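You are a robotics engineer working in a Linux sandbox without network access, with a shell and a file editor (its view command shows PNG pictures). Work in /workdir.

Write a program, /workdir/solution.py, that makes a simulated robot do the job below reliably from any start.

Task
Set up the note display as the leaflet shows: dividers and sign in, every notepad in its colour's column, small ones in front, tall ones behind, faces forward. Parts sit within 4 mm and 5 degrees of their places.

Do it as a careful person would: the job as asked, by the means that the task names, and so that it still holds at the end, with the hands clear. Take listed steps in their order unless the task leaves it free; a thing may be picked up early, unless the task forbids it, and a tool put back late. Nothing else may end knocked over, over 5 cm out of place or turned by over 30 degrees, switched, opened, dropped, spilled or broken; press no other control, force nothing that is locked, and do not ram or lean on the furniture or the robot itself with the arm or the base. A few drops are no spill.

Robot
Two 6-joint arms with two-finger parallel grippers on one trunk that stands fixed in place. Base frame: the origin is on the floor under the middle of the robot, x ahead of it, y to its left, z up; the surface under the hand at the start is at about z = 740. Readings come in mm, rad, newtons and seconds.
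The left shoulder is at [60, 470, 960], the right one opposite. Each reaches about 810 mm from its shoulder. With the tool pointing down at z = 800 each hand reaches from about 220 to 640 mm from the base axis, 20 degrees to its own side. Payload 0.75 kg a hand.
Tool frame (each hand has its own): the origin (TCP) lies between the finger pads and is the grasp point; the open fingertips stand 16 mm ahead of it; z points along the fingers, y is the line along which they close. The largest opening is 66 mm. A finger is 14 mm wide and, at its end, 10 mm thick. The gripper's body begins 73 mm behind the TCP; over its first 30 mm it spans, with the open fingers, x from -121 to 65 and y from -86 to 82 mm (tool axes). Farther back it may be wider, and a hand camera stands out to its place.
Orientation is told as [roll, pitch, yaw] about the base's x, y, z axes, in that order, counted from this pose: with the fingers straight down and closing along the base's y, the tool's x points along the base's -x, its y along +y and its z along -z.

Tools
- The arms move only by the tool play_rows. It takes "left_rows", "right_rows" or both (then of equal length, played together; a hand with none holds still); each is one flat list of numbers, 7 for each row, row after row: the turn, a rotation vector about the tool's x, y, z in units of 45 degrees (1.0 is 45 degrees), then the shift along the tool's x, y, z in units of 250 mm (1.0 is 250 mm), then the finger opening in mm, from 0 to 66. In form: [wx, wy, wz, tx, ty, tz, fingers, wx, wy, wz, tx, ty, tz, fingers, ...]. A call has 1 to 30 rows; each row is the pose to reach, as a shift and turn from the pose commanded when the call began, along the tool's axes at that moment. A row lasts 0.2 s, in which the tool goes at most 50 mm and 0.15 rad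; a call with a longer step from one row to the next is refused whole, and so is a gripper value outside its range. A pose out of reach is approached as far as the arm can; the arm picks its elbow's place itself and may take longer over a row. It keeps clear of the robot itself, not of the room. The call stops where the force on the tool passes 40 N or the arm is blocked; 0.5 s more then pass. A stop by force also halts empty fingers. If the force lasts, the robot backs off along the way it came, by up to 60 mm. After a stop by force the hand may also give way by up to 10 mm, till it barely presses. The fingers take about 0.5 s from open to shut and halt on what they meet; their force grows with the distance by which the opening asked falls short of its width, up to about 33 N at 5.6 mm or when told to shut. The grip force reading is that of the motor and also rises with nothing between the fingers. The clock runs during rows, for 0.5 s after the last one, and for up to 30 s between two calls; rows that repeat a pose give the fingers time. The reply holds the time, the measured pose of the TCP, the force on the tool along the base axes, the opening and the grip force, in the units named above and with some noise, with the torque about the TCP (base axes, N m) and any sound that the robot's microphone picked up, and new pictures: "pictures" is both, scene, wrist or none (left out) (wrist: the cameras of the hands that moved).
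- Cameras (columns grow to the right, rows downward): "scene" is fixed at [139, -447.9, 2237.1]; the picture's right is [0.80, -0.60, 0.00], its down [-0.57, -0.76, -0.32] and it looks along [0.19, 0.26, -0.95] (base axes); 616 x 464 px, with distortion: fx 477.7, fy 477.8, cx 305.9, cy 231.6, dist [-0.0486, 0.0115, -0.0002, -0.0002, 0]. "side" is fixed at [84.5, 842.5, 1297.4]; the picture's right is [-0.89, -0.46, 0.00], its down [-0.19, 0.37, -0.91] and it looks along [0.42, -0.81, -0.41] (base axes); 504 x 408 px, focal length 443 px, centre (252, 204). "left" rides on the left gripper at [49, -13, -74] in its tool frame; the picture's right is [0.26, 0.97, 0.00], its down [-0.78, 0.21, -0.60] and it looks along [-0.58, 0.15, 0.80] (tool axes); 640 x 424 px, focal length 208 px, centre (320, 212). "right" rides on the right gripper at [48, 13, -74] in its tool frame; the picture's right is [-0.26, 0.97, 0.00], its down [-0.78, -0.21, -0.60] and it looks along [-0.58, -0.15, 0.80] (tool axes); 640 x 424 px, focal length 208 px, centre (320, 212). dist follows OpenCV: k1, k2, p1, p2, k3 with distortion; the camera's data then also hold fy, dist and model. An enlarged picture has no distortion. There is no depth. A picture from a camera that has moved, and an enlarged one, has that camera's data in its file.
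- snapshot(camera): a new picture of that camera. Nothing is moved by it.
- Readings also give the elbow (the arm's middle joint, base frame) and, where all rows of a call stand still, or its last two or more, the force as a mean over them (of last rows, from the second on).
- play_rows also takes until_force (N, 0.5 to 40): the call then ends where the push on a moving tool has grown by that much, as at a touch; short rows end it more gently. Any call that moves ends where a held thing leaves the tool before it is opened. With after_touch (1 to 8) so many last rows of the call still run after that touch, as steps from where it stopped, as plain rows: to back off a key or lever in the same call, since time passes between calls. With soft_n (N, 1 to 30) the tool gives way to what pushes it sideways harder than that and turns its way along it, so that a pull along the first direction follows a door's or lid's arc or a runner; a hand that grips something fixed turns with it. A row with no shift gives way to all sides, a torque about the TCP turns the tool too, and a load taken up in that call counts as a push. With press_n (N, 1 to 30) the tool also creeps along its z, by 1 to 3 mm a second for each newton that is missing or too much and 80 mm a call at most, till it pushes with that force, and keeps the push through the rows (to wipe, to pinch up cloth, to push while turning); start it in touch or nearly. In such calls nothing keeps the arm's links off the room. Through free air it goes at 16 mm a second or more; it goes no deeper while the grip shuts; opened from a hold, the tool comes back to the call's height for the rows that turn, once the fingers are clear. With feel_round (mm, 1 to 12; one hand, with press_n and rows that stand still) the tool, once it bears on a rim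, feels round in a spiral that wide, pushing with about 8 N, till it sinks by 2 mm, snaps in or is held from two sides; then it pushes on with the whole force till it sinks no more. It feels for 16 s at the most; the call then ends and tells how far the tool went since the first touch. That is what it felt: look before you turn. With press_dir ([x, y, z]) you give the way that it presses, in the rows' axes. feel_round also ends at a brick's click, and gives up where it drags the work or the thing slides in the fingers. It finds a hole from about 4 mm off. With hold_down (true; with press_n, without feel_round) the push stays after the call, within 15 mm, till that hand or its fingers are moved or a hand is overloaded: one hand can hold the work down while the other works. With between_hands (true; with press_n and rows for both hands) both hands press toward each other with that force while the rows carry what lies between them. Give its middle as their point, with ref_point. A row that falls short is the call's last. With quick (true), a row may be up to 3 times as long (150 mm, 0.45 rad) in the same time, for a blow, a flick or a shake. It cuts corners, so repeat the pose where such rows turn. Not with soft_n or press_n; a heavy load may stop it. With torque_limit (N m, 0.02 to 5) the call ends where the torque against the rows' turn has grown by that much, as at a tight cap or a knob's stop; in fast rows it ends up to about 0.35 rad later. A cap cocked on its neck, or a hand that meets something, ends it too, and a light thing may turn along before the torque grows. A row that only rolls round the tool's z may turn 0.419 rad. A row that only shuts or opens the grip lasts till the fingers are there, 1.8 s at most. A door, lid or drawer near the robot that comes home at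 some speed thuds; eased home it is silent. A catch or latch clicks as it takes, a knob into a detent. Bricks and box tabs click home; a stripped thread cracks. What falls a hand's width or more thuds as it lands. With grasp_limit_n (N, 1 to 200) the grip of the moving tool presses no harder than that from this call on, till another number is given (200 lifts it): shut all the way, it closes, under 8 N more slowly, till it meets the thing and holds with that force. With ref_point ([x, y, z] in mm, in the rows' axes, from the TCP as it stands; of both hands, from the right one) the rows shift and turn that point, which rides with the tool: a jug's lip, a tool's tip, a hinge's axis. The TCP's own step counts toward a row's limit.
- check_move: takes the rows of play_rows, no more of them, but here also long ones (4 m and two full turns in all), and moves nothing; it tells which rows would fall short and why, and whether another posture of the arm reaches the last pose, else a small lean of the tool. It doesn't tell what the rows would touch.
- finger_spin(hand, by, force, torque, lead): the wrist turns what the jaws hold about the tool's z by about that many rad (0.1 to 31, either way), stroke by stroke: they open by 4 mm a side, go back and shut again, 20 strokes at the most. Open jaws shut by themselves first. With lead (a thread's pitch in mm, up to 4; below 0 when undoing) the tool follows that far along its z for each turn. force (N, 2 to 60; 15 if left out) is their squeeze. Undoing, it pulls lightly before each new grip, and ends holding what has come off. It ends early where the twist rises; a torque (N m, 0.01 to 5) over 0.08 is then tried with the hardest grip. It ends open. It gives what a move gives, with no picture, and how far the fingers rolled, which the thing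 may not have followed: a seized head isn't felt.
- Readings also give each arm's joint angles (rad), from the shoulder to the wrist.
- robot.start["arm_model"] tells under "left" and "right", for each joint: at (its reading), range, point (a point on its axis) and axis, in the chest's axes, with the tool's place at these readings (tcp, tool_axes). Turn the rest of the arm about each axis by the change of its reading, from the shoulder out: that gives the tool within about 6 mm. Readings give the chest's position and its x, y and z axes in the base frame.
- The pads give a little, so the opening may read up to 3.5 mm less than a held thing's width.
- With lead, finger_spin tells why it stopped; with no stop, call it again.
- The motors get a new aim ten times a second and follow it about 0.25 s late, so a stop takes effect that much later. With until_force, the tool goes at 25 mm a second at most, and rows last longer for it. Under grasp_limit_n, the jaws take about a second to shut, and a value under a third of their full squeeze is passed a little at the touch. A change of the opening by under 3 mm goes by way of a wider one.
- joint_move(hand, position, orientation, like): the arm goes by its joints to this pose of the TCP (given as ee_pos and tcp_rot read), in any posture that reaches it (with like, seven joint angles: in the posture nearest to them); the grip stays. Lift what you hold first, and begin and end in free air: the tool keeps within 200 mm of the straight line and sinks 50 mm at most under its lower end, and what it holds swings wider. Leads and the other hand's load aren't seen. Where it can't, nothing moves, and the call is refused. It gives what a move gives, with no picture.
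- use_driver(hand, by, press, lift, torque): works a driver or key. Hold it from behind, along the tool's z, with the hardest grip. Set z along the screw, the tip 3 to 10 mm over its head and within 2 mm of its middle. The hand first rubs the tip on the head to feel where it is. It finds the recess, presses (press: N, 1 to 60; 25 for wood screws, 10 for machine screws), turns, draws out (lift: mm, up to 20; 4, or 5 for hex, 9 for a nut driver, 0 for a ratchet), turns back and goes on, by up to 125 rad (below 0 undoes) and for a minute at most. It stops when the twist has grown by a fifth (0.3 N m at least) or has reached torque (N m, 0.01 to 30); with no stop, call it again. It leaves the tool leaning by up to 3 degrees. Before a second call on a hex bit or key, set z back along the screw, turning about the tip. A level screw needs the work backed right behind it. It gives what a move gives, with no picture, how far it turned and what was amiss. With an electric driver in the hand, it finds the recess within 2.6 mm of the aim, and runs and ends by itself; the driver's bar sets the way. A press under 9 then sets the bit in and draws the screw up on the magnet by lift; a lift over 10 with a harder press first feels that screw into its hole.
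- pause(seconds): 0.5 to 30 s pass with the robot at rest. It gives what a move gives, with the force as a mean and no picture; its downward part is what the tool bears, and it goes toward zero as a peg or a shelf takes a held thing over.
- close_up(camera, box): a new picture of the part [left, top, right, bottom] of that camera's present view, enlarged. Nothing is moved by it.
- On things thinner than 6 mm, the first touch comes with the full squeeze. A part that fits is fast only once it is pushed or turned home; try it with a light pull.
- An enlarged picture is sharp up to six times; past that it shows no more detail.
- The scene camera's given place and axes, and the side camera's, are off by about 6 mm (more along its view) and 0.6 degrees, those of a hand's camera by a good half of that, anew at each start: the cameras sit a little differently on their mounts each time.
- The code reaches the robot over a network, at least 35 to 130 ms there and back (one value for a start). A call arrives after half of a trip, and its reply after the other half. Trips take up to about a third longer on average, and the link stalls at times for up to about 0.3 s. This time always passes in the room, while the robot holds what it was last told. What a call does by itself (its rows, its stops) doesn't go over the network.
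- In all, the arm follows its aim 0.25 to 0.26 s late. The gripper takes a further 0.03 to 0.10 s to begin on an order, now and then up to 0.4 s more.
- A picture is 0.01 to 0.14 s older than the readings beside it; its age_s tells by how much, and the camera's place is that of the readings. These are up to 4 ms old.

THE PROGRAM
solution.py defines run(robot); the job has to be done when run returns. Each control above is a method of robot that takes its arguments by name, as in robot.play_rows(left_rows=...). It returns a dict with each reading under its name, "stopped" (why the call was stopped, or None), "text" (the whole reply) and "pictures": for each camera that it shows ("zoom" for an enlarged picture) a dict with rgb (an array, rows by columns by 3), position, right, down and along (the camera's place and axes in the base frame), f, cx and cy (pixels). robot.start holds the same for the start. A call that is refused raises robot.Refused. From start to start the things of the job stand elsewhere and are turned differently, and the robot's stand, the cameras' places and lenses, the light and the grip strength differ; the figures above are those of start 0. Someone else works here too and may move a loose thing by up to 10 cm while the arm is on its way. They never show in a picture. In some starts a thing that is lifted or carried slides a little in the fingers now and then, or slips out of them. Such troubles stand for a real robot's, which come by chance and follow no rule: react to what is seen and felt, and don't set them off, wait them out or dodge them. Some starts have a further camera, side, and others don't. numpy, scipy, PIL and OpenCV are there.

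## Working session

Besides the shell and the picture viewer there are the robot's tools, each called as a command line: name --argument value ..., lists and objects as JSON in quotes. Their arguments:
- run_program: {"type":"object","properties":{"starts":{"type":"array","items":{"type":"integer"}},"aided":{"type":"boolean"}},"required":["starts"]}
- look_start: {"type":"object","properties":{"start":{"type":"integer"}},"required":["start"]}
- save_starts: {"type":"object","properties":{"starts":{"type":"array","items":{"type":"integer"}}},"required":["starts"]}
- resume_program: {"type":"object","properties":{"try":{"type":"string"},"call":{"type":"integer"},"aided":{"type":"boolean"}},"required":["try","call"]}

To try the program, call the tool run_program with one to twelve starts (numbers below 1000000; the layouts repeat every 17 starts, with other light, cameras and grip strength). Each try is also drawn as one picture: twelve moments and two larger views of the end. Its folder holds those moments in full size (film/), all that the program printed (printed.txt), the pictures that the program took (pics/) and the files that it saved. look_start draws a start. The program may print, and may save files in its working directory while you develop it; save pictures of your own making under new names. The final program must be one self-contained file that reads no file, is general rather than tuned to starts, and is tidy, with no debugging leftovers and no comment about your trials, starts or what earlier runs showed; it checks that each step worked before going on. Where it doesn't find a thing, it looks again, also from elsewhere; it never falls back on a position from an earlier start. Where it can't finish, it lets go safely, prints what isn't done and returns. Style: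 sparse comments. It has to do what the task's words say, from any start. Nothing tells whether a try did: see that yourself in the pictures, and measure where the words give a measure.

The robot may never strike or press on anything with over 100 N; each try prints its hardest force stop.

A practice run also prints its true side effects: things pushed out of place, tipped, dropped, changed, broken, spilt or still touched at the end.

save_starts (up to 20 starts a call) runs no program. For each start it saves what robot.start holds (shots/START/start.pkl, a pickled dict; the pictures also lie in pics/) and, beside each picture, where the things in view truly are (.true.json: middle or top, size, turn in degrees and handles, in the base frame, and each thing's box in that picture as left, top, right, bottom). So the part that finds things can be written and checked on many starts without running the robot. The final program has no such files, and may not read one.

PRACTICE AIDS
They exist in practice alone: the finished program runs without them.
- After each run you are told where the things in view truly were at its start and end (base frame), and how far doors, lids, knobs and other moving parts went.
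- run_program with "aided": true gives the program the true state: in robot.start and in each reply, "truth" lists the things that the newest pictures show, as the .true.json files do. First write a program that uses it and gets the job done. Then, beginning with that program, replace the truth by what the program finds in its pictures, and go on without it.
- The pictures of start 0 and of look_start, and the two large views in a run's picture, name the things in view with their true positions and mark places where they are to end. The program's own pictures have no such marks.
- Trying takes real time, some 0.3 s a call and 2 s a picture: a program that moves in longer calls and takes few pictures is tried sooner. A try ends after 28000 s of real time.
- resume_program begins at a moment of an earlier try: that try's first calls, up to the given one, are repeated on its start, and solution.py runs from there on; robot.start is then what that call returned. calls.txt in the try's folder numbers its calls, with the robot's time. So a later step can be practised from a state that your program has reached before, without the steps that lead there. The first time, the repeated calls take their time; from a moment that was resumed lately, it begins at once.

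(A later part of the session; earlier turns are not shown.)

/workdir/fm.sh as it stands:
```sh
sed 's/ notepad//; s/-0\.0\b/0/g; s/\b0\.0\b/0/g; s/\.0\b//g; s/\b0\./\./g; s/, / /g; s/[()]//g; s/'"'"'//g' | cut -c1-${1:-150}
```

```bash
cd /workdir && cat src/h_job.py
```

```text
# ---------------------------------------------------------------- the job

TRIES = 8


def around(part, low=None, high=None, margin=14):
    lo, hi = part.shape.lo, part.shape.hi
    zs = lo[2] - margin if low is None else low, hi[2] + margin / 2 if high is None else high
    return lambda: apply(part.world(), corners((-margin, margin), (lo[1] - margin, hi[1] + margin), zs))


def rims(part, grasp):
    """For each rim that the part meets on its way down: its height, the part's offset there, the y of the point that
    meets it, and that point's tolerances in mm and degrees. The sign goes in with one corner first."""
    first, last = MOUTHS[part.kind]
    if part.kind in ROWS:
        column = part.goal.T[1, 3]
        side_wall = [(45, shift(-3, -np.sign(column)), 0, (2, 1, 3), .8)] if abs(column) > PITCH else []
        return [(first, shift(-3.5), 0, (2, 1, 3), .8), *side_wall, (last, shift(.3), 0, (.7, 1.2, 2.5), .7)]
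    if part.kind == 'divider':
        return [(rim, shift(y=x), y, within, (.7, .7, .3)) for rim, x, y, within in (
            (first, -3, 50, (1.5, .3, 2.5)), (58.8, -3, 10, (1.5, .5, 3)), (38.9, -3, -30, (1.5, .5, 3)), (last, 0, -60, (.6, .5, 3)))]
    k = np.sign(grasp.T[1, 3] - .1 * grasp.arm.side)
    y = k * part.shape.hi[1]
    near, far = (shift(y=corner + by * k) @ turn(x=-3 * k) @ shift(y=-corner) for corner, by in ((y, -1.5), (-y, .4)))
    return [(first, near, y, (.35, 1.2, 2.5), (.7, .9, .5)), (first, far, -y, (.5, .7, 2.5), (.7, .9, .5))]


class Job:
    def __init__(self, robot):
        self.world = World(robot)
        self.planner = Planner(self.world)

    def travel(self, arm, T):
        arm.retreat = None
        if not arm.travel(self.planner.route(arm, T)) and (arm.stopped or not arm.travel(self.planner.route(arm, T))):
            raise Trouble('the arm was stopped on its way')
        trace('  arrived', arm.hand, deg(inv(T) @ arm.tool.T), arm.q)  # dev

    def rest(self, arm):
        T = shift(270, -270 * arm.side, 1060) @ turn(x=25 * arm.side) @ turn(z=70 * arm.side) @ pose(DOWN)
        if norm(gap(arm.tool.T, T)[3:]) > 30:
            self.travel(arm, T)

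    def park(self):
        for arm in self.world.arms:
            arm.grip = 66.
            self.travel(arm, self.world.park_pose(arm))

    def make_way(self, arm, *poses):
        """Sends the other hand away if it is near these poses."""
        other = self.world.other(arm)
        if other.held is None and min(norm(gap(other.tool.T, T)[3:]) for T in poses) < 380:
            self.rest(other)

    def watch(self, arm, target, normal, busy):
        arm.grip = 66.
        self.travel(arm, self.planner.post(arm, target, normal, busy))
        if not any(self.world.look([arm]).good for _ in range(2)):
            raise Trouble('the display is not in sight')

    def look_at_held(self, arms, low=None, high=None, moved=False):
        """Finds how the part lies in the first hand. That hand sees it edge on, so only a second one tells it all."""
        part = arms[0].held
        x, y, z = apply(inv(part.T), (0, 0, 16))
        if part.kind in ROWS and z < BLOCKS[part.kind] - 3 and arms[0].opening < 2:
            part.T = part.T @ shift(x - HEADERS[part.kind][0][0], 0, z - BLOCKS[part.kind] - 12)
        before, close = part.T, around(part, low, high)
        grip, axis = apply(inv(before), (0, 0, 6)), before[1, :3]
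        if len(arms) == 1:
            if self.world.look(arms, part, spread((.3, .7, .7), (.4, .3, 1), grip), close).share([part]) < .6:
                part.T = before
            return
        usual = spread((2, 1.2, 1), (.5, 2, 2), grip) if moved else spread((1, .7, .7), (.4, 1, 1), grip)
        swung = [before @ shift(*grip) @ turn(*axis * angle) @ shift(*-grip) for angle in range(-96, 97, 12)]
        swung += [T @ shift(0, *-way * part.world()[2, 1:3]) for T in swung[7:10] for way in (15, 30)]
        for doubt, region, starts, enough in ((usual, close, [before], .66), (spread((5, 1.5, 1.5), (.7, 7, 8), grip), close, [before], .66),
                                              (spread((5, 2, 2), (1, 7, 8), grip), around(part, margin=45), swung, .5)):
            part.T = before
            fit = self.world.look(arms, part, doubt, region, starts)
            if fit.good and fit.share([part], arms[1].camera) > enough:
                return
        part.T = before
        raise Lost(f'the {part} is not seen in the hand')

    def check_grasp(self, grasp, part):
        change = untwist(part.T @ grasp.T)
        trace('INHAND', grasp.arm.force, deg(inv(grasp.T) @ inv(part.T)))  # dev
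        if norm(change[:3]) > 5 * DEG or norm(change[3:]) > 6:
            raise Trouble(f'the {part} has slid in the fingers')

    def close_in(self, arms, part, grasp, back, doubt):
        """Brings the open fingers from a little way off to their place on the part, looking on the way."""
        arm = arms[0]

        def goal(distance=0):
            return shift(*back * (distance + 3 * grasp.across)) @ part.world() @ grasp.T

        clear = next((d for d in range(26, 55, 4) if clearance(arm.ghost(goal(d), 0), [part], 2) > 0), 55)
        arm.grip = grasp.opening
        self.travel(arm, goal(clear + 27))
        arm.retreat = arm.tool.T
        trace('  clear', clear)  # dev
        for _ in range(3):
            before = inv(arm.tool.T) @ goal()
            fit = self.world.look(arms, part, doubt, around(part))
            if not fit.good or fit.share([part], arm.camera) < .42:
                raise Trouble(f'the {part} is not where it was')
            change = gap(before, inv(arm.tool.T) @ goal())
            arm.line(goal(clear + 9))
            if norm(change[3:]) < 3 and norm(change[:3]) < 2 * DEG:
                break
        across = np.abs(goal()[:3, 1]) ** 2
        arm.settle(goal(clear + 9), (0, 0, 16), 3 - 1.5 * across, 1.5, 2)
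        arm.line(goal(2), step=12)
        arm.settle(goal(), (0, 0, 10), 1.4 - .6 * across, .8, 4)
        if grasp.across and not arm.line(goal(-4), step=4, touching=True):
            raise Trouble(f'the hand was stopped at the {part}')

    def seize(self, part, grasp):
        arm, T = grasp.arm, grasp.T
        if not arm.shut_on(grasp.thick):
            trace('MISSED', part, arm.opening, arm.force, deg(inv(part.world() @ T) @ arm.tool.T))  # dev
            raise Trouble(f'the fingers did not shut on the {part} as they should')
        trace('CLOSED', part, arm.opening, arm.force, deg(inv(part.world() @ T) @ arm.tool.T))  # dev
        off = untwist(inv(part.world() @ T) @ arm.tool.T) * [0, 1, 0, 1, 0, 1]
        part.parent, part.T, arm.held = arm.tool, inv(grasp.T @ twist(off)), part

    def pick(self, part, grasp):
        """Takes the part and draws it straight out of its slot, or away from what it leans on."""
        arm, racked = grasp.arm, part.parent is part.rack
        self.make_way(arm, part.world() @ grasp.T, arm.tool.T)
        doubt = spread((.3, 1.5, .7), (1, .7, .3)) if racked else spread(1, 1, part.shape.hi[2] / 2 * UP)
        part.missed.append(grasp)
        self.close_in([arm], part, grasp, grasp.entry, doubt)
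        self.seize(part, grasp)
        part.missed.pop()
        arm.retreat = shift(*grasp.exit) @ arm.tool.T
        within = (.7, 1.2, 5) if part.kind in ROWS else (1.2, .7, 5)
        for height in (11, 24, 45) if racked else ():
            def goal():
                return raised(part.rack.T @ part.home, height) @ inv(part.T)

            arm.line(goal(), step=4)
            if height == 11:
                self.look_at_held([arm])
            if height < 45:
                arm.settle(goal(), part.T[:3, 3], within, 1., 3, touching=height < 20)
        if not racked:
            arm.line(arm.retreat, step=5, touching=True)
        self.look_at_held([arm])

    def pass_on(self, part, give, take, spot):
        giver, taker = give.arm, take.arm
        self.make_way(giver, spot @ give.T)
        self.travel(giver, spot @ inv(part.T))
        self.watch(taker, apply(spot, (0, 0, part.shape.hi[2] / 2)), spot[:3, 0], giver.ghost_at(giver.q))
        self.look_at_held([giver, taker], moved=True)
        self.check_grasp(give, part)
        self.close_in([taker, giver], part, take, -(part.world() @ take.T)[:3, 2],
                      spread((.3, .7, .7), (.5, .4, .7), give.T[:3, 3]))
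        self.seize(part, take)
        giver.held, giver.retreat, taker.retreat = None, giver.tool.T @ shift(z=-75), None
        giver.squeeze(give.opening + 6)
        giver.withdraw(15)

    def put(self, part, grasp):
        """Lowers the part past one rim after the other, looking before each, and lets it go."""
        arm, E, (first, last) = grasp.arm, grasp.ending, MOUTHS[part.kind]
        arms, G = [arm, self.world.other(arm)], part.goal.world()
        stages = rims(part, grasp)

        def goal(height, offset=np.eye(4)):
            return G @ shift(z=height - E[2, 3]) @ offset @ E @ inv(part.T)

        def height(y=0):
            return apply(inv(G) @ part.world(), (0, y, 0))[2]

        def point(y):
            return apply(part.T, (0, y, 0))

        def descend(to, offset, y, within, degrees):
            arm.nudge(goal(to, offset), point(y), within, degrees, touching=True)
            trace('  DOWN', to, height(y), deg(inv(G) @ part.world()))  # dev
            return height(y) < to + 3.5

        self.make_way(arm, goal(0), arm.tool.T)
        self.travel(arm, shift(-2) @ goal(first + 24, stages[0][1]))
        arm.retreat = arm.tool.T
        self.watch(arms[1], raised(G, first)[:3, 3], G[:3, 0], arm.ghost_at(arm.q) + arm.ghost_at(arm.posture(goal(0))))
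        self.look_at_held(arms, -40, moved=True)
        self.check_grasp(grasp, part)
        for k, (rim, offset, y, within, degrees) in enumerate(stages):
            way_down = shift(-2.8) if part.kind in ROWS and rim == last else np.eye(4)
            for attempt in range(6):
                if height(y) > rim + 9:
                    if k > 0:
                        arm.settle(goal(height(y), way_down @ offset), point(y), np.add(within, (2, .5, 9)), 1.5, 2, touching=True)
                    arm.line(goal(rim + 5, way_down @ offset), step=8, touching=k > 0)
                if height(y) < rim + 16:
                    arm.settle(goal(rim + 4, offset), point(y), within, degrees, 2, touching=k > 0)
                    self.look_at_held(arms, -25, 45)
                    arm.settle(goal(rim + 4, offset), point(y), within, degrees, 4, touching=k > 0)
                    if descend(rim - 7, offset, y, within, degrees):
                        break
                self.look_at_held(arms, -25, 45, moved=True)
                trace('BLOCKED', part.kind, k, rim, height(y), deg(inv(G) @ part.world()))  # dev
                if abs(height(y) - rim - 1) < 4:
                    descend(rim - 7, offset, y, within, degrees)
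                    if height(y) < rim - 3:
                        self.look_at_held(arms, -25, 45, moved=True)
                        trace('SLID IN', height(y))  # dev
                if height(y) < rim - 3:
                    break
                arm.line(goal(max(rim, height(y)) + 5, offset), step=8, touching=True)
            else:
                raise Trouble(f'the {part} does not go in')
        for attempt in range(3):
            descend(E[2, 3], np.eye(4), 0, (1, 1, 2), .7)
            self.look_at_held(arms, 0, moved=attempt > 0)
            if height() < min(E[2, 3] + 5 + 2.5 * attempt, last - 3):
                break
        else:
            raise Trouble(f'the {part} does not go in')
        trace('RELEASE', deg(inv(G) @ part.world()))  # dev
        arm.held, arm.retreat = None, raised(arm.tool.T, 45)
        part.parent, part.T = part.goal, np.eye(4)
        arm.squeeze(grasp.parting)
        arm.withdraw(12)
        fit = self.world.look(arms, part, spread((1, 3, 1), (1.5, 1.5, 3)), around(part, 0))
        trace('PLACED', part, fit.share([part]), deg(part.T))  # dev
        if fit.share([part]) < .55 or not part.seated():
            raise Trouble(f'the {part} does not stand right')

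    def carry(self, part):
        grasps, spots = self.planner.plan(part)
        if grasps and grasps[0].arm.held is None:
            self.pick(part, grasps[0])
            if grasps[0].across:
                if not self.show(grasps[0].arm):
                    raise Trouble(f'the {part} slipped out of the fingers')
                grasps, spots = self.planner.plan(part)
        if grasps is None:
            raise Trouble(f'no grasp found for the {part}')
        for give, take, spot in zip(grasps, grasps[1:], spots):
            self.pass_on(part, give, take, spot)
        self.put(part, grasps[-1])

    def show(self, arm):
        """Holds a part up for the other hand to see, and tells whether it is still there."""
        part, other = arm.held, self.world.other(arm)
        tilt = (55, 25, 40)[part.tries % 3] * arm.side
        T = shift(self.world.display.T[0, 3] - 110, -30 * arm.side, 1060) @ turn(x=tilt) @ turn(z=90 * arm.side) @ pose(DOWN)
        self.make_way(arm, T, arm.tool.T)
        self.travel(arm, T)
        self.watch(other, apply(part.world(), part.middle), part.world()[:3, 0], arm.ghost_at(arm.q))
        try:
            self.look_at_held([arm, other], moved=True)
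        except Lost:
            if arm.opening > 2 or arm.force > 1.15 * arm.empty_force:
                raise
            arm.held = None
        return arm.held is part

    def survey_place(self, point):
        """Views from up to four sides of a place, by the hands' cameras."""
        world, views = self.world, []
        for arm in sorted(world.arms, key=lambda a: -norm(a.joints.shoulder - point)):
            self.make_way(arm, shift(*point), arm.tool.T)
            for normal in ((1, 0, -.6), (0, arm.side, -.6)):
                try:
                    self.watch(arm, point, normal / norm(normal), world.other(arm).bodies)
                except Trouble:
                    continue
                if all(norm(gap(view.camera.T, arm.camera.world())[3:]) > 25 for view in views):
                    views += world.still_view(arm, point + corners((-90, 90), (-90, 90), (-30, 90)))
        return views

    def seek(self, part, last):
        """Finds a part that isn't where it should be: in the patches of its colours on the table, or in one of its slots."""
        world, outline = self.world, Outline(part)
        part.missing |= any(part.parent is arm.tool for arm in world.arms)
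        self.park()
        if part.parent is part.rack:
            world.follow_rack(part.rack)
        part.missing, part.parent, part.T = True, None, last
        overview = list(zip(world.table_views(), world.first_clues))
        way = np.linspace(*(apply(T, part.middle) for T in (part.slots()[0] if part.sighted is None else part.sighted, last)), 20)
        places = [spot for view, before in overview for spot in world.clues(view, outline.stuffs, before).spots()]
        places += [(3000, apply(T, part.middle)) for T in part.slots()]
        places = [(area / (1 + (norm((way - point)[:, :2], axis=1).min() / 90) ** 2), point)
                  for area, point in places + [(300, np.r_[end[:2], TABLE]) for end in way[::19]]]
        tried, best = [], (.65, None, [])
        trace('SEEK', part, way[0], last[:3, 3], [(round(a), p.round().tolist()) for a, p in sorted(places, key=lambda place: -place[0])[:6]])  # dev
        for weight, point in sorted(places, key=lambda place: -place[0]):
            if len(tried) < 6 and best[0] < 1.3 - .1 * len(tried) and all(norm(point - other) > 60 for other in tried):
                tried.append(point)
                views = self.survey_place(point)
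                if views:
                    world.review(views, world.parts_near(point))
                    clues = [world.clues(view, outline.stuffs, before) for view, before in [(view, None) for view in views] + overview
                             if view.inside(view.pixel(point), 30)]
                    best = max(best, (*world.locate(outline, clues, point, last), views), key=lambda b: b[0])
        if best[1] is None:
            raise Trouble(f'the {part} was not found')
        part.missing, part.T, part.sighted = False, best[1], best[1]
        part.lodge()
        world.review(best[2], [other for other in world.parts_near(best[1][:3, 3]) if other is not part])
        trace('FOUND', part, best[0], 'rack' if part.parent is part.rack else 'goal' if part.parent is part.goal else 'astray', deg(part.world()), truth_error(part))  # dev
        keep('found', self, part)  # dev

    def prop_up(self, part):
        """Pushes a pad that leans on its neighbour, and that neighbour, toward upright with the shut fingers."""
        push, length = self.planner.push(part)
        arm, T, way = push.arm, part.world() @ push.T, push.exit
        trace('PUSH', part, describe(push), length)  # dev
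        self.make_way(arm, T, arm.tool.T)
        arm.grip = 1.
        self.travel(arm, raised(T, 45))
        arm.retreat = arm.tool.T
        if not self.world.look([arm], close=around(part)).good:
            raise Trouble(f'the {part} is not in sight')
        arm.line(T, step=10)
        arm.settle(T, (0, 0, 16), (2, 3, 1.5), 2, 3, touching=True)
        arm.line(shift(*way * length) @ T, step=3, touching=True)
        arm.retreat = shift(*way * (length - 4) + 50 * UP) @ T

    def recover(self, part):
        """Frees the hands, and finds out where the part is."""
        for arm in sorted(self.world.arms, key=lambda a: a.held is part):
            arm.withdraw()
        last = part.world()
        if not any(arm.held is part and self.show(arm) for arm in self.world.arms):
            self.seek(part, last)
            if self.world.prop_of(part):
                self.prop_up(part)
                self.free_hands()
                self.seek(part, part.world())
        part.doubtful = False

    def lay_down(self, arm):
        """Sets what the hand holds on a free patch of the table."""
        part, options = arm.held, []
        for x, y, tilt in itertools.product((-165, -130), range(-160, 161, 40), (0, 25, 50, -25)):
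            T = shift(*self.world.display.T[:2, 3] + (x, y), 0) @ turn(x=tilt * arm.side) @ turn(z=90 * arm.side) @ pose(DOWN)
            T = raised(T, TABLE + 2 - apply(T @ part.T, part.shape.probes)[:, 2].min())
            room = min(clearance(arm.ghost(T, 20), self.planner.obstacles(part)),
                       clearance([Node(T @ part.T, None, part.shape)], self.world.things()[:1] + self.world.racks))
            options.append((room - 100 * (arm.best_posture(T) is None), len(options), T))
        T = max(options)[2]
        self.make_way(arm, T, arm.tool.T)
        self.travel(arm, raised(T, 50))
        arm.line(T, step=8, touching=True)
        part.attach(None)
        arm.held, arm.retreat = None, raised(T, 60)
        arm.withdraw()

    def do(self, part):
        """Works on one part till it is seated or has had all its tries."""
        while part.tries < TRIES and not part.seated():
            part.tries += 1
            try:
                if part.doubtful:
                    self.recover(part)
                if not part.seated():
                    self.carry(part)
            except (Trouble, ValueError, self.world.robot.Refused) as trouble:
                part.doubtful, part.trouble = True, trouble
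                if not isinstance(trouble, Trouble): trace('TROUBLE!', __import__('traceback').format_exc())  # dev
                trace('TROUBLE', trouble, [(a.force, a.opening) for a in self.world.arms], part.world()[:3, 3], 'call', TRUTH['n'])  # dev
        self.free_hands()
        trace('clock', self.world.robot.pause(seconds=.5)['clock'], 'cpu', time.process_time(), 'call', TRUTH['n'])  # dev

    def free_hands(self):
        for arm in sorted(self.world.arms, key=lambda a: a.held is not None):
            arm.least_force = -np.inf
            arm.withdraw()
            if arm.held:
                self.lay_down(arm)

    def view_display(self, arm, point):
        D = self.world.display.T
        self.make_way(arm, D)
        self.watch(arm, apply(D, point), D[:3, 0], self.world.other(arm).bodies)

    def check(self):
        """Looks the display over with both hands."""
        world, views = self.world, []
        for arm in world.arms:
            self.view_display(arm, (0, -70 * arm.side, 190))
            views += world.still_view(arm, apply(world.display.T, corners((-60, 80), (20 * arm.side, -180 * arm.side), (30, 240))))
        trace('CHECK', [overlay('check', v, world.things(), world.things()) for v in views])  # dev
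        world.review(views, [part for part in world.parts if part.seated()])

    def run(self):
        world, readings = self.world, []
        world.survey()
        for arm in world.arms:
            world.calibrate(arm)
        for arm in world.arms:
            self.view_display(arm, (-76, -40 * arm.side, 17))
            readings.append(world.read_labels(arm))
            self.rest(arm)
        order = world.assign(max(readings, key=lambda r: r[1])[0])

        def due():
            return next((part for part in order if part.tries < TRIES and not part.seated()), None)

        try:
            while due():
                self.do(due())
                if not due():
                    self.check()
        finally:
            for arm in world.arms:
                self.rest(arm)


def run(robot):
    robot = Spy(robot)  # dev
    job = Job(robot)
    try:
        job.run()
    except (Trouble, robot.Refused) as trouble:
        print('Stopped:', trouble)
        trace('STOPPED', trouble)  # dev
    for part in job.world.parts:
        if not part.seated():
            print(f'Not done: the {part} ({part.trouble})')
    dump()  # dev
```

```bash
cd /workdir && cat src/g_plan.py
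```

```text
# ---------------------------------------------------------------- choosing the grasps

class Grasp:
    """The tool's pose in a part's frame, and the part's thickness there."""

    def __init__(self, arm, T, thick, cost=0.):
        self.arm, self.T, self.thick, self.cost = arm, T, thick, cost
        self.opening, self.parting = min(66, thick + (14 if thick < 2 else 11)), thick + 8
        self.entry = self.exit = self.ending = None
        self.across = abs(T[0, 1]) < .5

    def like(self, other):
        return self.arm is other.arm and norm(gap(self.T, other.T) * WEIGHTS) < 50


def pinch(arm, tip, tilt, roll, thick, cost, lean=0.):
    """A grasp across the part's thickness; above 0 its tilt points the fingers along the part's y."""
    T = shift(*tip) @ turn(y=lean) @ turn(x=tilt) @ turn(z=roll) @ pose(DOWN) @ shift(z=-16)
    return Grasp(arm, T, thick, cost)


def header_pinch(arm, part, y, tilt, roll, cost, depth=18):
    (x0, z0), (x1, top) = HEADERS[part.kind]
    slope = (x1 - x0) / (top - z0)
    z = max(BLOCKS[part.kind] + 6 + 4 * abs(np.sin(tilt * DEG)), top - 8 - depth * np.cos(tilt * DEG))
    return pinch(arm, (x0 + slope * (z - z0), y, z), tilt, roll, .5, cost, slope / DEG)


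def usual_grasps(arm, part):
    """Grasps from above and from the arm's own side."""
    side, found = arm.side, []
    if part.kind == 'divider':
        for tilt, (y, z) in itertools.product(range(15, 56, 5), ((8, 77), (-12, 63), (-30, 52))):
            found.append(pinch(arm, (0, y, z), tilt, 90, 4.8, (8 - y) / 80))
    elif part.kind == 'sign':
        for tilt, y in itertools.product(range(10, 61, 10), (0, 25, 50)):
            found.append(pinch(arm, (0, -side * y, 60), side * tilt, side * 90, 4., 0))
    else:
        for tilt, y in itertools.product(range(0, 61, 10), (-10, 0, 10, 20)):
            found += [header_pinch(arm, part, -side * y, side * tilt, side * roll, .5 * (roll < 0))
                      for roll in ((90, -90) if tilt <= 20 else (90,))]
        for tilt, y in itertools.product(range(20, 61, 10), (8, 16, 22)):
            found.append(pinch(arm, (0, -side * y, BLOCKS[part.kind] - 17), side * tilt, side * 90, 9.3, .1))
    for grasp in found:
        grasp.cost += .5 * (np.arccos(-grasp.T[2, 2]) / (60 * DEG)) ** 2 + .4 * (grasp.T[1, 3] / (.7 * part.shape.hi[1])) ** 2
    return found


def odd_grasps(arm, part):
    """Grasps from all round."""
    plate, found = part.shape.solids[0], []
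    middle, rims = plate.points.mean(0), plate.planes[np.abs(plate.planes[:, 0]) < .5]
    for tilt in range(0, 360, 20):
        across, way = turn(x=tilt)[:3, 1], -turn(x=tilt)[:3, 2]
        for offset in np.abs((plate.points - middle) @ across).max() * np.array([-.55, 0, .55]):
            start, slope = middle + offset * across, rims[:, :3] @ way
            tip = start + way * (22 - ((rims[:, :3] @ start + rims[:, 3])[slope < -1e-6] / slope[slope < -1e-6]).min())
            if (rims[:, :3] @ tip + rims[:, 3]).max() < -8:
                cost = .8 + (norm(tip - middle) / 60) ** 2
                found += [pinch(arm, tip, tilt, roll, 2 * plate.points[:, 0].max() + .1, cost) for roll in (90, -90)]
    if part.kind in ROWS:
        found += [header_pinch(arm, part, y, tilt, roll, 1.2 + (18 - depth) / 15, depth)
                  for (y, depth), tilt, roll in itertools.product(((-20, 18), (0, 18), (20, 18), (-12, 3), (12, 3)), range(-60, 61, 20), (90, -90))]
    return found


def from_above(part, tip, heading, lean=0.):
    """The tool's pose, in a lying part's frame, with the fingertips at this point and pointing down."""
    down = aimed(np.array([-np.sign(part.world()[2, 0]), 0, 0]), UP, (0, 0, 0))
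    return shift(*tip) @ turn(x=heading) @ turn(z=lean) @ down @ shift(z=-TIP - abs(lean) / 8)


def flat_grasps(arm, part):
    """For a part on its face or back: from above, across a place that is narrow enough."""
    spans = {'small': [((1.2, y, 26.3), 0, 51.7) for y in (-12, 12)],
             'divider': [((-2.4 * np.sign(part.world()[2, 0]), -53.8, 24.8), 18.3, 55.5)]}.get(part.kind, [])
    return [Grasp(arm, from_above(part, tip, heading, lean) @ turn(z=roll), width, 1 + abs(lean) / 9)
            for (tip, heading, width), lean, roll in itertools.product(spans, (0, -18, 18), (0, 180))]


def tight(room, wanted=9.):
    return np.inf if room < -2.5 else 6 * (max(0, wanted - room) / wanted) ** 2 + 8 * (room < 0)


class Planner:
    def __init__(self, world):
        self.world = world

    def obstacles(self, part):
        return [node for node in self.world.things() if node is not part] + self.world.room

    def cost(self, grasp, part, W, lift, opening):
        """How awkward it is to hold the part so at this pose and straight above it."""
        arm, T = grasp.arm, W @ grasp.T
        stretch = max(arm.joints.stretch(raised(T, h)) for h in (0, lift))
        if stretch > 605:
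            return np.inf
        hand, table = arm.ghost(T, opening), self.world.room[:1]
        if clearance(hand[1:], table, 0) < -1.5:
            return np.inf
        room = min(clearance(hand, [node for node in self.obstacles(part) if node not in table], 10),
                   clearance(hand[:1], table, 10) - 3, clearance(hand[:1], [Node(W, None, part.shape)], 10) + 6)
        return tight(room) + .5 * (max(0, stretch - 555) / 20) ** 2

    def strain(self, grasp, W, lift):
        """How near the arm comes to a straight elbow or wrist, at this pose of the part and straight above it."""
        postures = [grasp.arm.best_posture(raised(W @ grasp.T, h)) for h in (0, lift)]
        if any(q is None for q in postures) or postures[0][4] * postures[1][4] < 0 and abs(postures[0][3]) < 1.2:
            return np.inf
        return max(8 * max(0, 1 - abs(q[4]) / .35) ** 2 + 12 * max(0, 1 - (q[2] - .2) / .8) ** 2 for q in postures)

    def picking(self, grasp, part):
        """The cost of taking the part so where it is. Sets the ways in and out."""
        W, arm, lift = part.world(), grasp.arm, 70 if 9 < grasp.thick < 10 else 50
        cost = self.cost(grasp, part, W, lift, grasp.opening)
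        if np.isfinite(cost):
            cost += self.strain(grasp, W, lift) + 3 * sum(grasp.like(other) for other in part.missed)
        grasp.entry, grasp.exit = UP, 45 * UP
        if part.parent is part.rack or not np.isfinite(cost):
            return cost
        T, obstacles = W @ grasp.T, self.obstacles(part)
        back = -T[:3, 2]
        ways = [way / norm(way) for way in (UP, back, UP + back, W[:3, 2], W[:3, 0] + UP, UP - W[:3, 0]) if way[2] > .1]
        rooms = [min(clearance(arm.ghost(shift(*way * d) @ T, grasp.opening), obstacles, 10) for d in (15, 32, 55))
                 if abs(way @ T[:3, 1]) < .1 and way @ back > .4 and arm.best_posture(shift(*way * 60) @ T) is not None else -9 for way in ways]
        grasp.entry, cost = ways[np.argmax(rooms)], cost + tight(max(rooms)) / 2
        options = []
        for way in ways:
            rooms = []
            while len(rooms) < 11 and (len(rooms) < 4 or rooms[-1] < 9):
                M = shift(*way * 11 * (len(rooms) + 1))
                rooms.append(clearance(arm.ghost(M @ T, grasp.thick) + [Node(M @ W, None, part.shape)], obstacles, 10))
            far = arm.joints.stretch(M @ T) > 605
            options.append((max(0, -min(rooms)) + .3 * max(0, 5 - rooms[-1]) + 1 - way[2] + 5 * far, len(options), M[:3, 3]))
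        grasp.exit = min(options)[2]
        return cost + min(options)[0]

    def putting(self, grasp, part):
        """The least cost of letting go at the part's place. Sets the part's pose for it, in the place's frame."""
        options, lift = [], MOUTHS[part.kind][0] + 10
        most = {'tall': 2, 'square': 3.5, 'small': 4.5}.get(part.kind, 0)
        for height, lean, cost in ((1.5, 0, 0), (4, 0, .4), (2.5, .55, .6), (7, 0, 1.2), (4, 1, 1.6), (7, .55, 1.8), (7, 1, 2.4)):
            if not options or min(options)[0] > cost:
                E = shift(z=height) @ turn(y=-lean * most)
                options.append((cost + self.cost(grasp, part, part.goal.world() @ E, lift, grasp.parting), len(options), E))
        cost, i, grasp.ending = min(options)
        return cost + self.strain(grasp, part.goal.world() @ grasp.ending, lift) if np.isfinite(cost) else cost

    def meeting(self, part, give, take):
        """The cost of passing the part on between these grasps, and its pose for that."""
        a, b = give.arm.ghost(give.T, give.opening + 6), take.arm.ghost(take.T, take.opening + 6)
        cost = tight(clearance(a, b, 24) - 6, 18.)
        if not np.isfinite(cost):
            return cost, None
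        left, right = (g.T[:3, 2] for g in sorted((give, take), key=lambda g: g.arm.side))
        level, options = inv(aimed(-left - right, right - left, (0, 0, 0))), []
        if norm(rotvec(level)) < 21 * DEG:
            level = np.eye(4)
        for x, y, z, roll, pitch in itertools.product((-135, -100), (-60, -20, 20), (245, 285), (0, -20, 20), (0, -30, 30)):
            W = (shift(self.world.display.T[0, 3] + x, y, TABLE + z) @ turn(x=roll) @ turn(y=pitch) @ level
                 @ shift(*-(give.T + take.T)[:3, 3] / 2))
            stretch = max(g.arm.joints.stretch(W @ g.T) for g in (give, take))
            extra = (max(0, stretch - 520) / 30) ** 2 + .3 * (z > 245) + .1 * (x < -100) + .7 * bool(roll) + .7 * bool(pitch)
            options.append((extra, len(options), W))
        best = np.inf, None
        for extra, i, W in sorted(options)[:40:1 if level[2, 2] > .999 else 2]:
            if cost + extra >= best[0]:
                break
            extra += sum(max(self.strain(g, W @ g.T @ shift(z=z) @ inv(g.T), 0) for z in (0, -55)) for g in (give, take))
            bodies = [Node(W, None, part.shape)] + [n for g in (give, take) for n in g.arm.ghost(W @ g.T, g.opening)]
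            if cost + extra < best[0] and clearance(bodies, self.obstacles(part)) > 20:
                best = cost + extra, W
        return best

    def chain(self, part, grasps, held):
        """The cheapest run of grasps from picking to putting. The costs are only worked out where they may matter."""
        own = np.array([g.cost for g in grasps])
        first, last, known = np.where(np.arange(len(own)) > 0, np.inf, 0) if held else own.copy(), 0 * own, {}
        ways, tips, sides = (np.array(v) for v in zip(*((g.T[:3, 2], apply(g.T, (0, 0, 8)), g.arm.side) for g in grasps)))
        angle = np.arccos(np.clip(ways @ ways.T, -1, 1)) / DEG
        links = np.where((sides[:, None] != sides) & (np.abs(angle - 105) < 56) & (norm(tips[:, None] - tips, axis=2) > 20),
                         3 + own + (np.maximum(0, np.abs(angle - 100) - 25) / 25) ** 2, np.inf)
        last[[g.across or apply(g.T, (0, 0, -60))[2] < .75 * part.shape.hi[2] for g in grasps]] = np.inf
        last[(np.abs(tips + 8 * ways) > part.shape.hi - 4)[:, 1:].any(1)] = np.inf
        links[:, [g.across for g in grasps]] = np.inf
        for _ in range(3000):
            to_go = [last]
            for _ in range(3):
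                to_go.append((links + to_go[-1]).min(1))
            passes, i = divmod((first + to_go).argmin(), len(own))
            total, run = first[i] + to_go[passes][i], [i]
            if total > 40:
                break
            for k in reversed(range(passes)):
                run.append((links[run[-1]] + to_go[k]).argmin())
            if not held and ('pick', i) not in known:
                first[i] += known.setdefault(('pick', i), self.picking(grasps[i], part))
            elif ('put', run[-1]) not in known:
                last[run[-1]] += known.setdefault(('put', run[-1]), self.putting(grasps[run[-1]], part))
            else:
                new = next(((a, b) for a, b in zip(run, run[1:]) if ('pass', a, b) not in known), None)
                if new is None:
                    return total, [grasps[k] for k in run], [known['pass', a, b][1] for a, b in zip(run, run[1:])]
                links[new] += known.setdefault(('pass', *new), self.meeting(part, *(grasps[k] for k in new)))[0]
        return np.inf, None, None

    def plan(self, part):
        """The grasps to take the part through, from the present one if it is held, and its poses for passing it on."""
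        held = [Grasp(arm, inv(part.T), arm.opening + .3) for arm in self.world.arms if arm.held is part]
        grasps, best = held + [g for arm in self.world.arms for g in usual_grasps(arm, part)], (np.inf,)
        if part.parent is not None:
            best = self.chain(part, grasps, held)
        if best[0] > 13:
            kinds = [odd_grasps] + [flat_grasps] * part.lying()
            grasps += [g for kind in kinds for arm in self.world.arms for g in kind(arm, part)]
            best = min(best, self.chain(part, grasps, held), key=lambda b: b[0])
        if not np.isfinite(best[0]):
            return None, None
        trace('PLAN', part, best[0], *[describe(g) for g in best[1]], deg(best[1][-1].ending)[[1, 5]], *[W[:3, 3] for W in best[2]])  # dev
        return best[1:]

    def push(self, part):
        """Where shut fingers start to push a leaning pad's upper edge toward its foot, and how far they go."""
        W, options = part.world(), []
        top = apply(W, (0, 0, part.shape.hi[2]))
        way = (W[:3, 3] - top) * [1, 1, 0]
        length, way = norm(way) - 29 + .15 * (top[2] - TABLE), way / norm(way)
        frame = inv(W) @ aimed(UP, np.cross(UP, way * np.sign(way[0])), top - 23 * way - 9 * UP)
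        for arm, tilt in itertools.product(self.world.arms, range(0, 51, 10)):
            push = Grasp(arm, frame @ pinch(arm, (0, 0, 0), arm.side * tilt, arm.side * 90, 0, 0).T, 0)
            push.exit = way
            cost = self.cost(push, part, W, 45, 1) + tilt / 60
            if np.isfinite(cost):
                options.append((cost + max(self.strain(push, shift(*way * d) @ W, 45) for d in (0, length)), len(options), push))
        if not options or not np.isfinite(min(options)[0]):
            raise Trouble(f'the {part} leans on its neighbour, out of reach')
        return min(options)[2], length

    def post(self, arm, target, normal, busy):
        """A pose from which this hand's camera sees a face at the target well, clear of the busy bodies."""
        options, obstacles = [], self.obstacles(None) + busy
        for heading, dip, distance in itertools.product(range(5, 66, 15), range(25, 56, 10), (240, 290, 340, 400)):
            frame = turn(z=heading * arm.side) @ turn(y=dip)
            T = shift(*target) @ frame @ shift(-distance) @ turn(y=14 - 90) @ pose(DOWN) @ shift(-48, 0, 74)
            cost = 4 * (1 - abs(frame[:3, 0] @ normal)) ** 2 + distance / 300 + (max(0, arm.joints.stretch(T) - 540) / 30) ** 2
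            options.append((cost + norm(gap(arm.tool.T, T) * WEIGHTS) / 2000, len(options), T))
        best = np.inf, None
        for cost, i, T in sorted(options):
            if cost >= best[0]:
                break
            q = arm.best_posture(T)
            if q is not None:
                cost += tight(clearance(arm.ghost_at(q), obstacles, 60) - 20, 40.) + 3 * max(0, 1 - q[4] / .35)
                best = min(best, (cost, T), key=lambda o: o[0])
        trace('  post', arm.hand, best[0], target, best[1][:3, 3] if best[1] is not None else None)  # dev
        if best[1] is None:
            raise Trouble('no place found to watch from')
        return best[1]

    def route(self, arm, T):
        """Postures that take the hand, with what it holds, through free air to this pose."""
        goal = arm.best_posture(T)
        if goal is None:
            goal = arm.joints.limited(arm.posture(T))
            if norm(gap(arm.true_pose(goal), T) * WEIGHTS) > 15:
                raise Trouble('the place is out of reach')
        obstacles = self.obstacles(arm.held) + self.world.other(arm).bodies
        ends = [(q, clearance(arm.ghost_at(q), obstacles)) for q in (arm.q, goal)]

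        def spare(q):
            wanted = min(22, *(room - 2 + 50 * np.abs(q - end).max() for end, room in ends))
            return clearance(arm.ghost_at(q), obstacles) - wanted

        def weakest(stops, bound):
            """The least room to spare on the way through these postures, with the leg and the posture that have it."""
            worst = np.inf, 0, stops[0]
            for leg, (a, b) in enumerate(zip(stops, stops[1:])):
                steps = np.linspace(a, b, int(np.abs(b - a).max() / .035) + 3)
                for q in steps[np.argsort(np.arange(len(steps)) % 4, kind='stable')]:
                    worst = min(worst, (spare(q), leg, q), key=lambda w: w[0])
                    if worst[0] <= bound:
                        return worst
            return worst

        def lifted(q, height):
            T = raised(arm.true_pose(q), height)
            out = apply(T, arm.joints.wrist) - arm.joints.shoulder
            return arm.joints.limited(arm.posture(shift(*(-out[:2] * max(0, norm(out) - 585) / norm(out[:2]) * 1.1)) @ T, q))

        def choose(options, best):
            for stops in options:
                if best[0] < 0:
                    best = max(best, (*weakest(stops, best[0]), stops), key=lambda b: b[0])
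            return best

        best = choose(([arm.q] + [lifted(q, h) for q, h in ((arm.q, up), (goal, down)) if h] + [goal]
                       for up, down in ((0, 0), (0, 40), (40, 40), (90, 40), (40, 90), (100, 100), (150, 100), (100, 150))), (-np.inf,))
        first = best[0]  # dev
        for repair in range(8):
            least, leg, q, stops = best
            if least >= 0:
                break
            ways = [UP, UP + [-1, 0, 0], [-1, 0, 0], UP + [0, 1, 0], UP + [0, -1, 0], [0, 1, 0], [0, -1, 0], UP + [1, 0, 0]]
            vias = (arm.joints.displaced(q, np.multiply(way, far)) for far in (15, 35, 70, 120, 180) for way in ways)
            legs = choose(([stops[leg], via, stops[leg + 1]] for via in vias if spare(via) >= 0), (least + .5, 0, q, None))[3]
            if legs is None:
                break
            best = choose([stops[:leg] + legs + stops[leg + 2:]], (-np.inf,))
        trace('  route', arm.hand, first, repair, best[0], len(best[3]), np.array([e[1] for e in ends]))  # dev
        if best[0] < -4 and clearance(arm.ghost_at(best[2]), obstacles) < 8:
            raise Trouble('no free way found')
        return arm.swing(*best[3][1:])
```

```bash
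cd /workdir && grep -n "sign" runs/039_start48/trace.txt | head -5; awk '/PLAN sign/{c=1} c' runs/039_start48/trace.txt | grep -v -E '^  (route|post|arrived)' | ./fm.sh 150 | head -120
```

```text
891:PLAN sign 5.61 |l tilt -30 lean 0 roll 1 th 4.0 at [0, 0, 60] |r tilt 60 lean 0 roll -1 th 4.0 at [0, -50, 60] [0.0, 1.5] [425.1, 47.9, 914.1]
901:CLOSED sign 3.0 32.6 [-0.1, 0.1, 0.0, 0.4, 0.7, -0.1]
916:TROUBLE the sign has slid in the fingers [(33.1, 2.9), (0.0, 65.6)] [424.9, 46.8, 917.7] call 1150
928:PLAN sign 5.84 |l tilt -30 lean 1 roll 1 th 3.2 at [0, -1, 66] |r tilt 60 lean 0 roll -1 th 4.0 at [0, -50, 60] [0.0, 1.5] [425.4, 48.6, 911.1]
952:CLOSED sign 3.1 32.8 [0.2, 0.1, -0.6, -1.2, 0.4, 0.6]
PLAN sign 5.61 |l tilt -30 lean 0 roll 1 th 4 at [0 0 60] |r tilt 60 lean 0 roll -1 th 4 at [0 -50 60] [0 1.5] [425.1 47.9 914.1]
  clear 30
  look left .69 [-.4 .1 0 .8 .5 -3.2] [.83 [0 -.2 0 -.1 -.1 0] ] 302
  look left .7 [-.2 0 0 .7 .7 .2] [.82 [-.1 .1 .1 0 -.2 0] ] 303
  settled 0 [-.4 -.3 -.1 .6 -1.2 .9]
  settled 1 [.1 0 -.1 .1 -.7 -.1]
CLOSED sign 3 32.6 [-.1 .1 0 .4 .7 -.1]
  look left .72 [.1 -.1 -.1 .1 .9 -.8] [.79 [-.1 .2 .2 -.1 -.1 -1.1] ] 304
  settled 1 [.1 -.1 0 -.1 -.5 1]
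  settled 3 [.1 .1 .7 .6 1.7 -2.4]
  look left .71 [.1 -.1 0 .3 1.3 -.6] [.83 [0 .1 -.2 -.1 -.1 -.6] ] 305
  look right .78 [.3 -.3 0 1.5 -.5 -.5] [] 306
  wider left [.63 .64 .64]
  look left .62 [.1 -.3 -.3 -5.9 -.6 -6.8] [.78 [0 -.7 -.3 1.2 2 -5.5] ] 307
  look right .79 [0 .4 .1 -3.6 .2 -.3] [.82 [0 -.7 -.3 1.2 2 -5.5] ] 308
INHAND 33.1 [.2 .3 -.4 -5 -.6 -5.3]
TROUBLE the sign has slid in the fingers [33.1 2.9 0 65.6] [424.9 46.8 917.7] call 1150
  look right .78 [.1 .2 0 -1.5 1 -.4] [] 309
  wider left [.65 .65 .65]
  look left .66 [.8 -.5 .4 -3.9 5.9 -4.2] [.74 [.3 1.4 .4 -2 0 1.1] ] 310
  look right .75 [-.1 -.1 .1 -.6 .3 -.3] [.73 [.3 1.4 .4 -2 0 1.1] ] 311
PLAN sign 5.84 |l tilt -30 lean 1 roll 1 th 3.2 at [0 -1 66] |r tilt 60 lean 0 roll -1 th 4 at [0 -50 60] [0 1.5] [425.4 48.6 911.1]
  look right .79 [-.1 .4 .1 -2.1 -.7 -1] [] 312
  wider left [.62 .6 .6]
  look left .61 [.6 .5 -.4 1.3 1.5 1] [.78 [-.3 -1.4 -.4 2.3 .2 -1.9] ] 313
  look right .79 [0 -.1 0 -.4 .3 .5] [.83 [-.3 -1.4 -.4 2.3 .2 -1.9] ] 314
INHAND 33.5 [1 .3 -1.1 -1.6 -.4 -1.4]
  clear 55
  wider left [.61 .59 .59]
  look right .72 [-.2 .1 .2 -1.4 -.2 -1.7] [.84 [-.2 -.3 -.5 -.1 -.1 .6] ] 315
  look left .61 [.2 .2 -.2 1.8 .3 1.9] [.75 [-.2 -.3 -.5 -.1 -.1 .6] ] 316
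  wider left [.61 .59 .59]
  look right .73 [.1 .1 .1 -.7 .3 -.2] [.83 [-.1 0 -.1 -.2 0 .3] ] 317
  look left .61 [.1 0 0 .3 .2 .4] [.73 [-.1 0 -.1 -.2 0 .3] ] 318
  settled 0 [0 .2 0 -.1 -1 .6]
  settled 1 [-.1 .3 .1 -.2 -.8 -1.1]
CLOSED sign 3.1 32.8 [.2 .1 -.6 -1.2 .4 .6]
  look left .7 [-.2 .1 0 .6 .6 -.7] [] 319
  wider right [.6 .59 .59]
  look right .61 [-.5 .1 1 3 -2.4 8.2] [.81 [.4 -.2 -1.1 2.3 1.8 1] ] 320
  look left .7 [.5 .8 -.1 -2.7 1.4 1.4] [.7 [.4 -.2 -1.1 2.3 1.8 1] ] 321
INHAND 32.9 [-1.1 .5 -.4 .1 .8 -.3]
  settled 2 [-.1 .2 -.1 -.3 .3 4.2]
  wider right [.59 .61 .61]
  look right .59 [.3 -.3 -.6 -3 .2 -.2] [.82 [-2.8 -.1 -.3 .7 -2.7 -4.1] ] 322
  look left .68 [.5 .3 -.1 -2.3 1 1.7] [.57 [-2.8 -.1 -.3 .7 -2.7 -4.1] ] 323
  wider right [.6 .6 .6]
  look right .59 [0 .1 .1 -.2 -.1 0] [.84 [-3 .2 -.8 1.6 -1.8 -5] ] 324
  look left .68 [.3 .1 0 -.4 .6 0] [.6 [-3 .2 -.8 1.6 -1.8 -5] ] 325
  wider right [.62 .61 .64]
  look right .6 [.1 .2 .4 -.4 -.2 1] [.81 [-1.2 .6 3.9 -6.8 -.7 -4.7] ] 326
  look left .69 [-.1 -.3 .1 .9 -.5 .5] [.63 [-1.2 .6 3.9 -6.8 -.7 -4.7] ] 327
  settled 4 [-.2 .6 .3 .6 .3 .9]
  DOWN 10.3 16.77 [3.6 -.5 0 -1.1 1.5 23.1]
  wider right [.58 .58 .59]
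  look right .57 [-.4 .2 0 1.8 .8 .6] [.84 [-.8 0 .2 -.3 -.3 1.1] ] 328
  look left .68 [.1 -.2 0 .3 -.8 -.4] [.57 [-.8 0 .2 -.3 -.3 1.1] ] 329
  wider right [.58 .59 .58]
  look right .58 [.1 -.1 .1 .4 .2 0] [.84 [-1 0 .2 -.4 -.6 1.5] ] 330
  look left .68 [0 0 0 .1 0 0] [.56 [-1 0 .2 -.4 -.6 1.5] ] 331
  wider right [.59 .61 .61]
  look right .58 [-.2 .3 .2 -1.2 -1.4 .4] [.83 [-12.4 .5 .5 -1.6 -14.5 4.4] ] 332
  look left .69 [-.1 0 0 .2 -.5 .4] [.6 [-12.4 .5 .5 -1.6 -14.5 4.4] ] 333
BLOCKED sign 0 17.3 16.7 [2.9 -.1 .8 -2.6 1.5 21.7]
  DOWN 10.3 16 [3.5 -.4 .4 -.6 2.1 22]
  settled 2 [.2 -.8 .1 1 .3 -2.8]
  wider right [.63 .62 .62]
  look right .62 [.1 0 -.1 -.2 .2 .1] [.84 [-.6 .1 .1 -.2 -.8 1.5] ] 334
  look left .7 [.2 .1 0 .1 .3 .1] [.49 [-.6 .1 .1 -.2 -.8 1.5] ] 335
  wider right [.65 .64 .64]
  look right .63 [.1 -.2 -.4 -.8 0 .5] [.84 [-1.2 0 1 -1.2 .3 2] ] 336
  look left .7 [.1 0 0 .1 .3 .1] [.52 [-1.2 0 1 -1.2 .3 2] ] 337
  wider right [.63 .64 .63]
  look right .63 [0 .1 .2 -1.2 -.4 -.1] [.82 [11.3 -.5 -3.5 6.4 9.5 16.2] ] 338
  look left .7 [-.2 0 0 .3 -.6 .6] [.62 [11.3 -.5 -3.5 6.4 9.5 16.2] ] 339
  settled 4 [-.9 .3 -.1 -.9 .1 1.1]
  DOWN 10.3 20.14 [4.5 0 .1 1.4 1.3 28]
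  wider right [.57 .58 .58]
  look right .58 [.1 .1 -.3 .4 1.2 .4] [.82 [0 .3 -.2 0 0 -1] ] 340
  look left .68 [.1 0 0 .6 -.1 -.2] [.58 [0 .3 -.2 0 0 -1] ] 341
  wider right [.57 .58 .59]
  look right .58 [0 -.1 -.1 -.2 .1 .7] [.84 [.2 0 .3 .1 3.5 -.8] ] 342
  look left .68 [0 0 0 .1 .1 .1] [.58 [.2 0 .3 .1 3.5 -.8] ] 343
  wider right [.64 .64 .64]
  look right .63 [.1 0 .1 -.3 -.1 -.6] [.82 [-.4 0 -1.8 3.9 3.1 -3.4] ] 344
  look left .69 [-.2 0 0 .2 -.6 .4] [.66 [-.4 0 -1.8 3.9 3.1 -3.4] ] 345
BLOCKED sign 0 17.3 17.68 [4.1 -.3 -1.9 4.7 5 24.8]
  DOWN 10.3 17.15 [4.3 -1.2 -.5 1.5 5.3 24.6]
  settled 2 [0 .2 -.4 .4 .5 1.5]
  wider right [.58 .58 .58]
  look right .6 [-.3 .1 -.3 -.6 -1.2 -1.8] [.84 [0 .1 .6 -.9 -.2 -.6] ] 346
  look left .69 [.1 .2 0 -.4 .3 .4] [.65 [0 .1 .6 -.9 -.2 -.6] ] 347
  wider right [.59 .58 .57]
  look right .59 [-.1 0 0 -.2 -.3 -.9] [.84 [.2 0 .7 -.9 .9 -.7] ] 348
  look left .68 [0 0 0 .2 0 -.2] [.65 [.2 0 .7 -.9 .9 -.7] ] 349
  wider right [.62 .63 .62]
  look right .64 [.1 0 -.1 -.3 -.1 -2] [.68 [.1 -.4 .1 -1.1 -7.1 12.7] ] 350
  look left .68 [-.1 -.1 0 .4 -.4 .3] [.79 [.1 -.4 .1 -1.1 -7.1 12.7] ] 351
  settled 4 [.6 .7 .6 -.9 -.8 -.7]
  DOWN 10.3 11.77 [2.2 -.6 .3 -.1 1.9 15.6]
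  settled 2 [1.4 .7 .2 -2.2 -.6 -7.7]
  wider right [.56 .58 .58]
  look right .59 [.3 -.4 -.4 -.7 1.1 -.1] [.76 [-.6 1.1 1.1 -2.9 -.3 -1] ] 352
  look left .7 [.1 0 0 .4 .4 .2] [.56 [-.6 1.1 1.1 -2.9 -.3 -1] ] 353
  wider right [.59 .6 .6]
  look right .56 [0 0 -.2 -2.7 .1 .8] [.83 [-.8 .2 -.3 1.5 5.9 4.5] ] 354
  look left .7 [0 0 0 .1 .1 0] [.67 [-.8 .2 -.3 1.5 5.9 4.5] ] 355
  settled 4 [-2.7 1 .4 -2.2 -2.9 -19.6]
  DOWN 10.3 42.66 [6.2 -1 -.4 2.6 3 31.9]
  wider right [.6 .61 .61]
  look right .61 [.2 -.1 -.2 .7 1 1] [.83 [.1 .6 .1 -1 -.3 -1.4] ] 356
  look left .68 [0 0 0 .5 0 -.1] [.66 [.1 .6 .1 -1 -.3 -1.4] ] 357
  wider right [.61 .61 .61]
  look right .62 [0 0 -.1 .1 .1 .8] [.83 [.1 .6 .4 -1 1.6 -1] ] 358
  look left .68 [0 0 0 .1 0 .1] [.66 [.1 .6 .4 -1 1.6 -1] ] 359
BLOCKED sign 1 17.3 41.1 [6.4 -.9 0 1.1 6.1 29.9]
  settled 0 [0 .1 0 -.1 -.7 0]
  wider right [.57 .57 .58]
  look right .57 [0 -.1 -.2 .3 .4 0] [.83 [.1 .2 -.1 -.2 -.1 -.7] ] 360
  look left .68 [0 0 0 .1 -.1 .3] [.65 [.1 .2 -.1 -.2 -.1 -.7] ] 361
```

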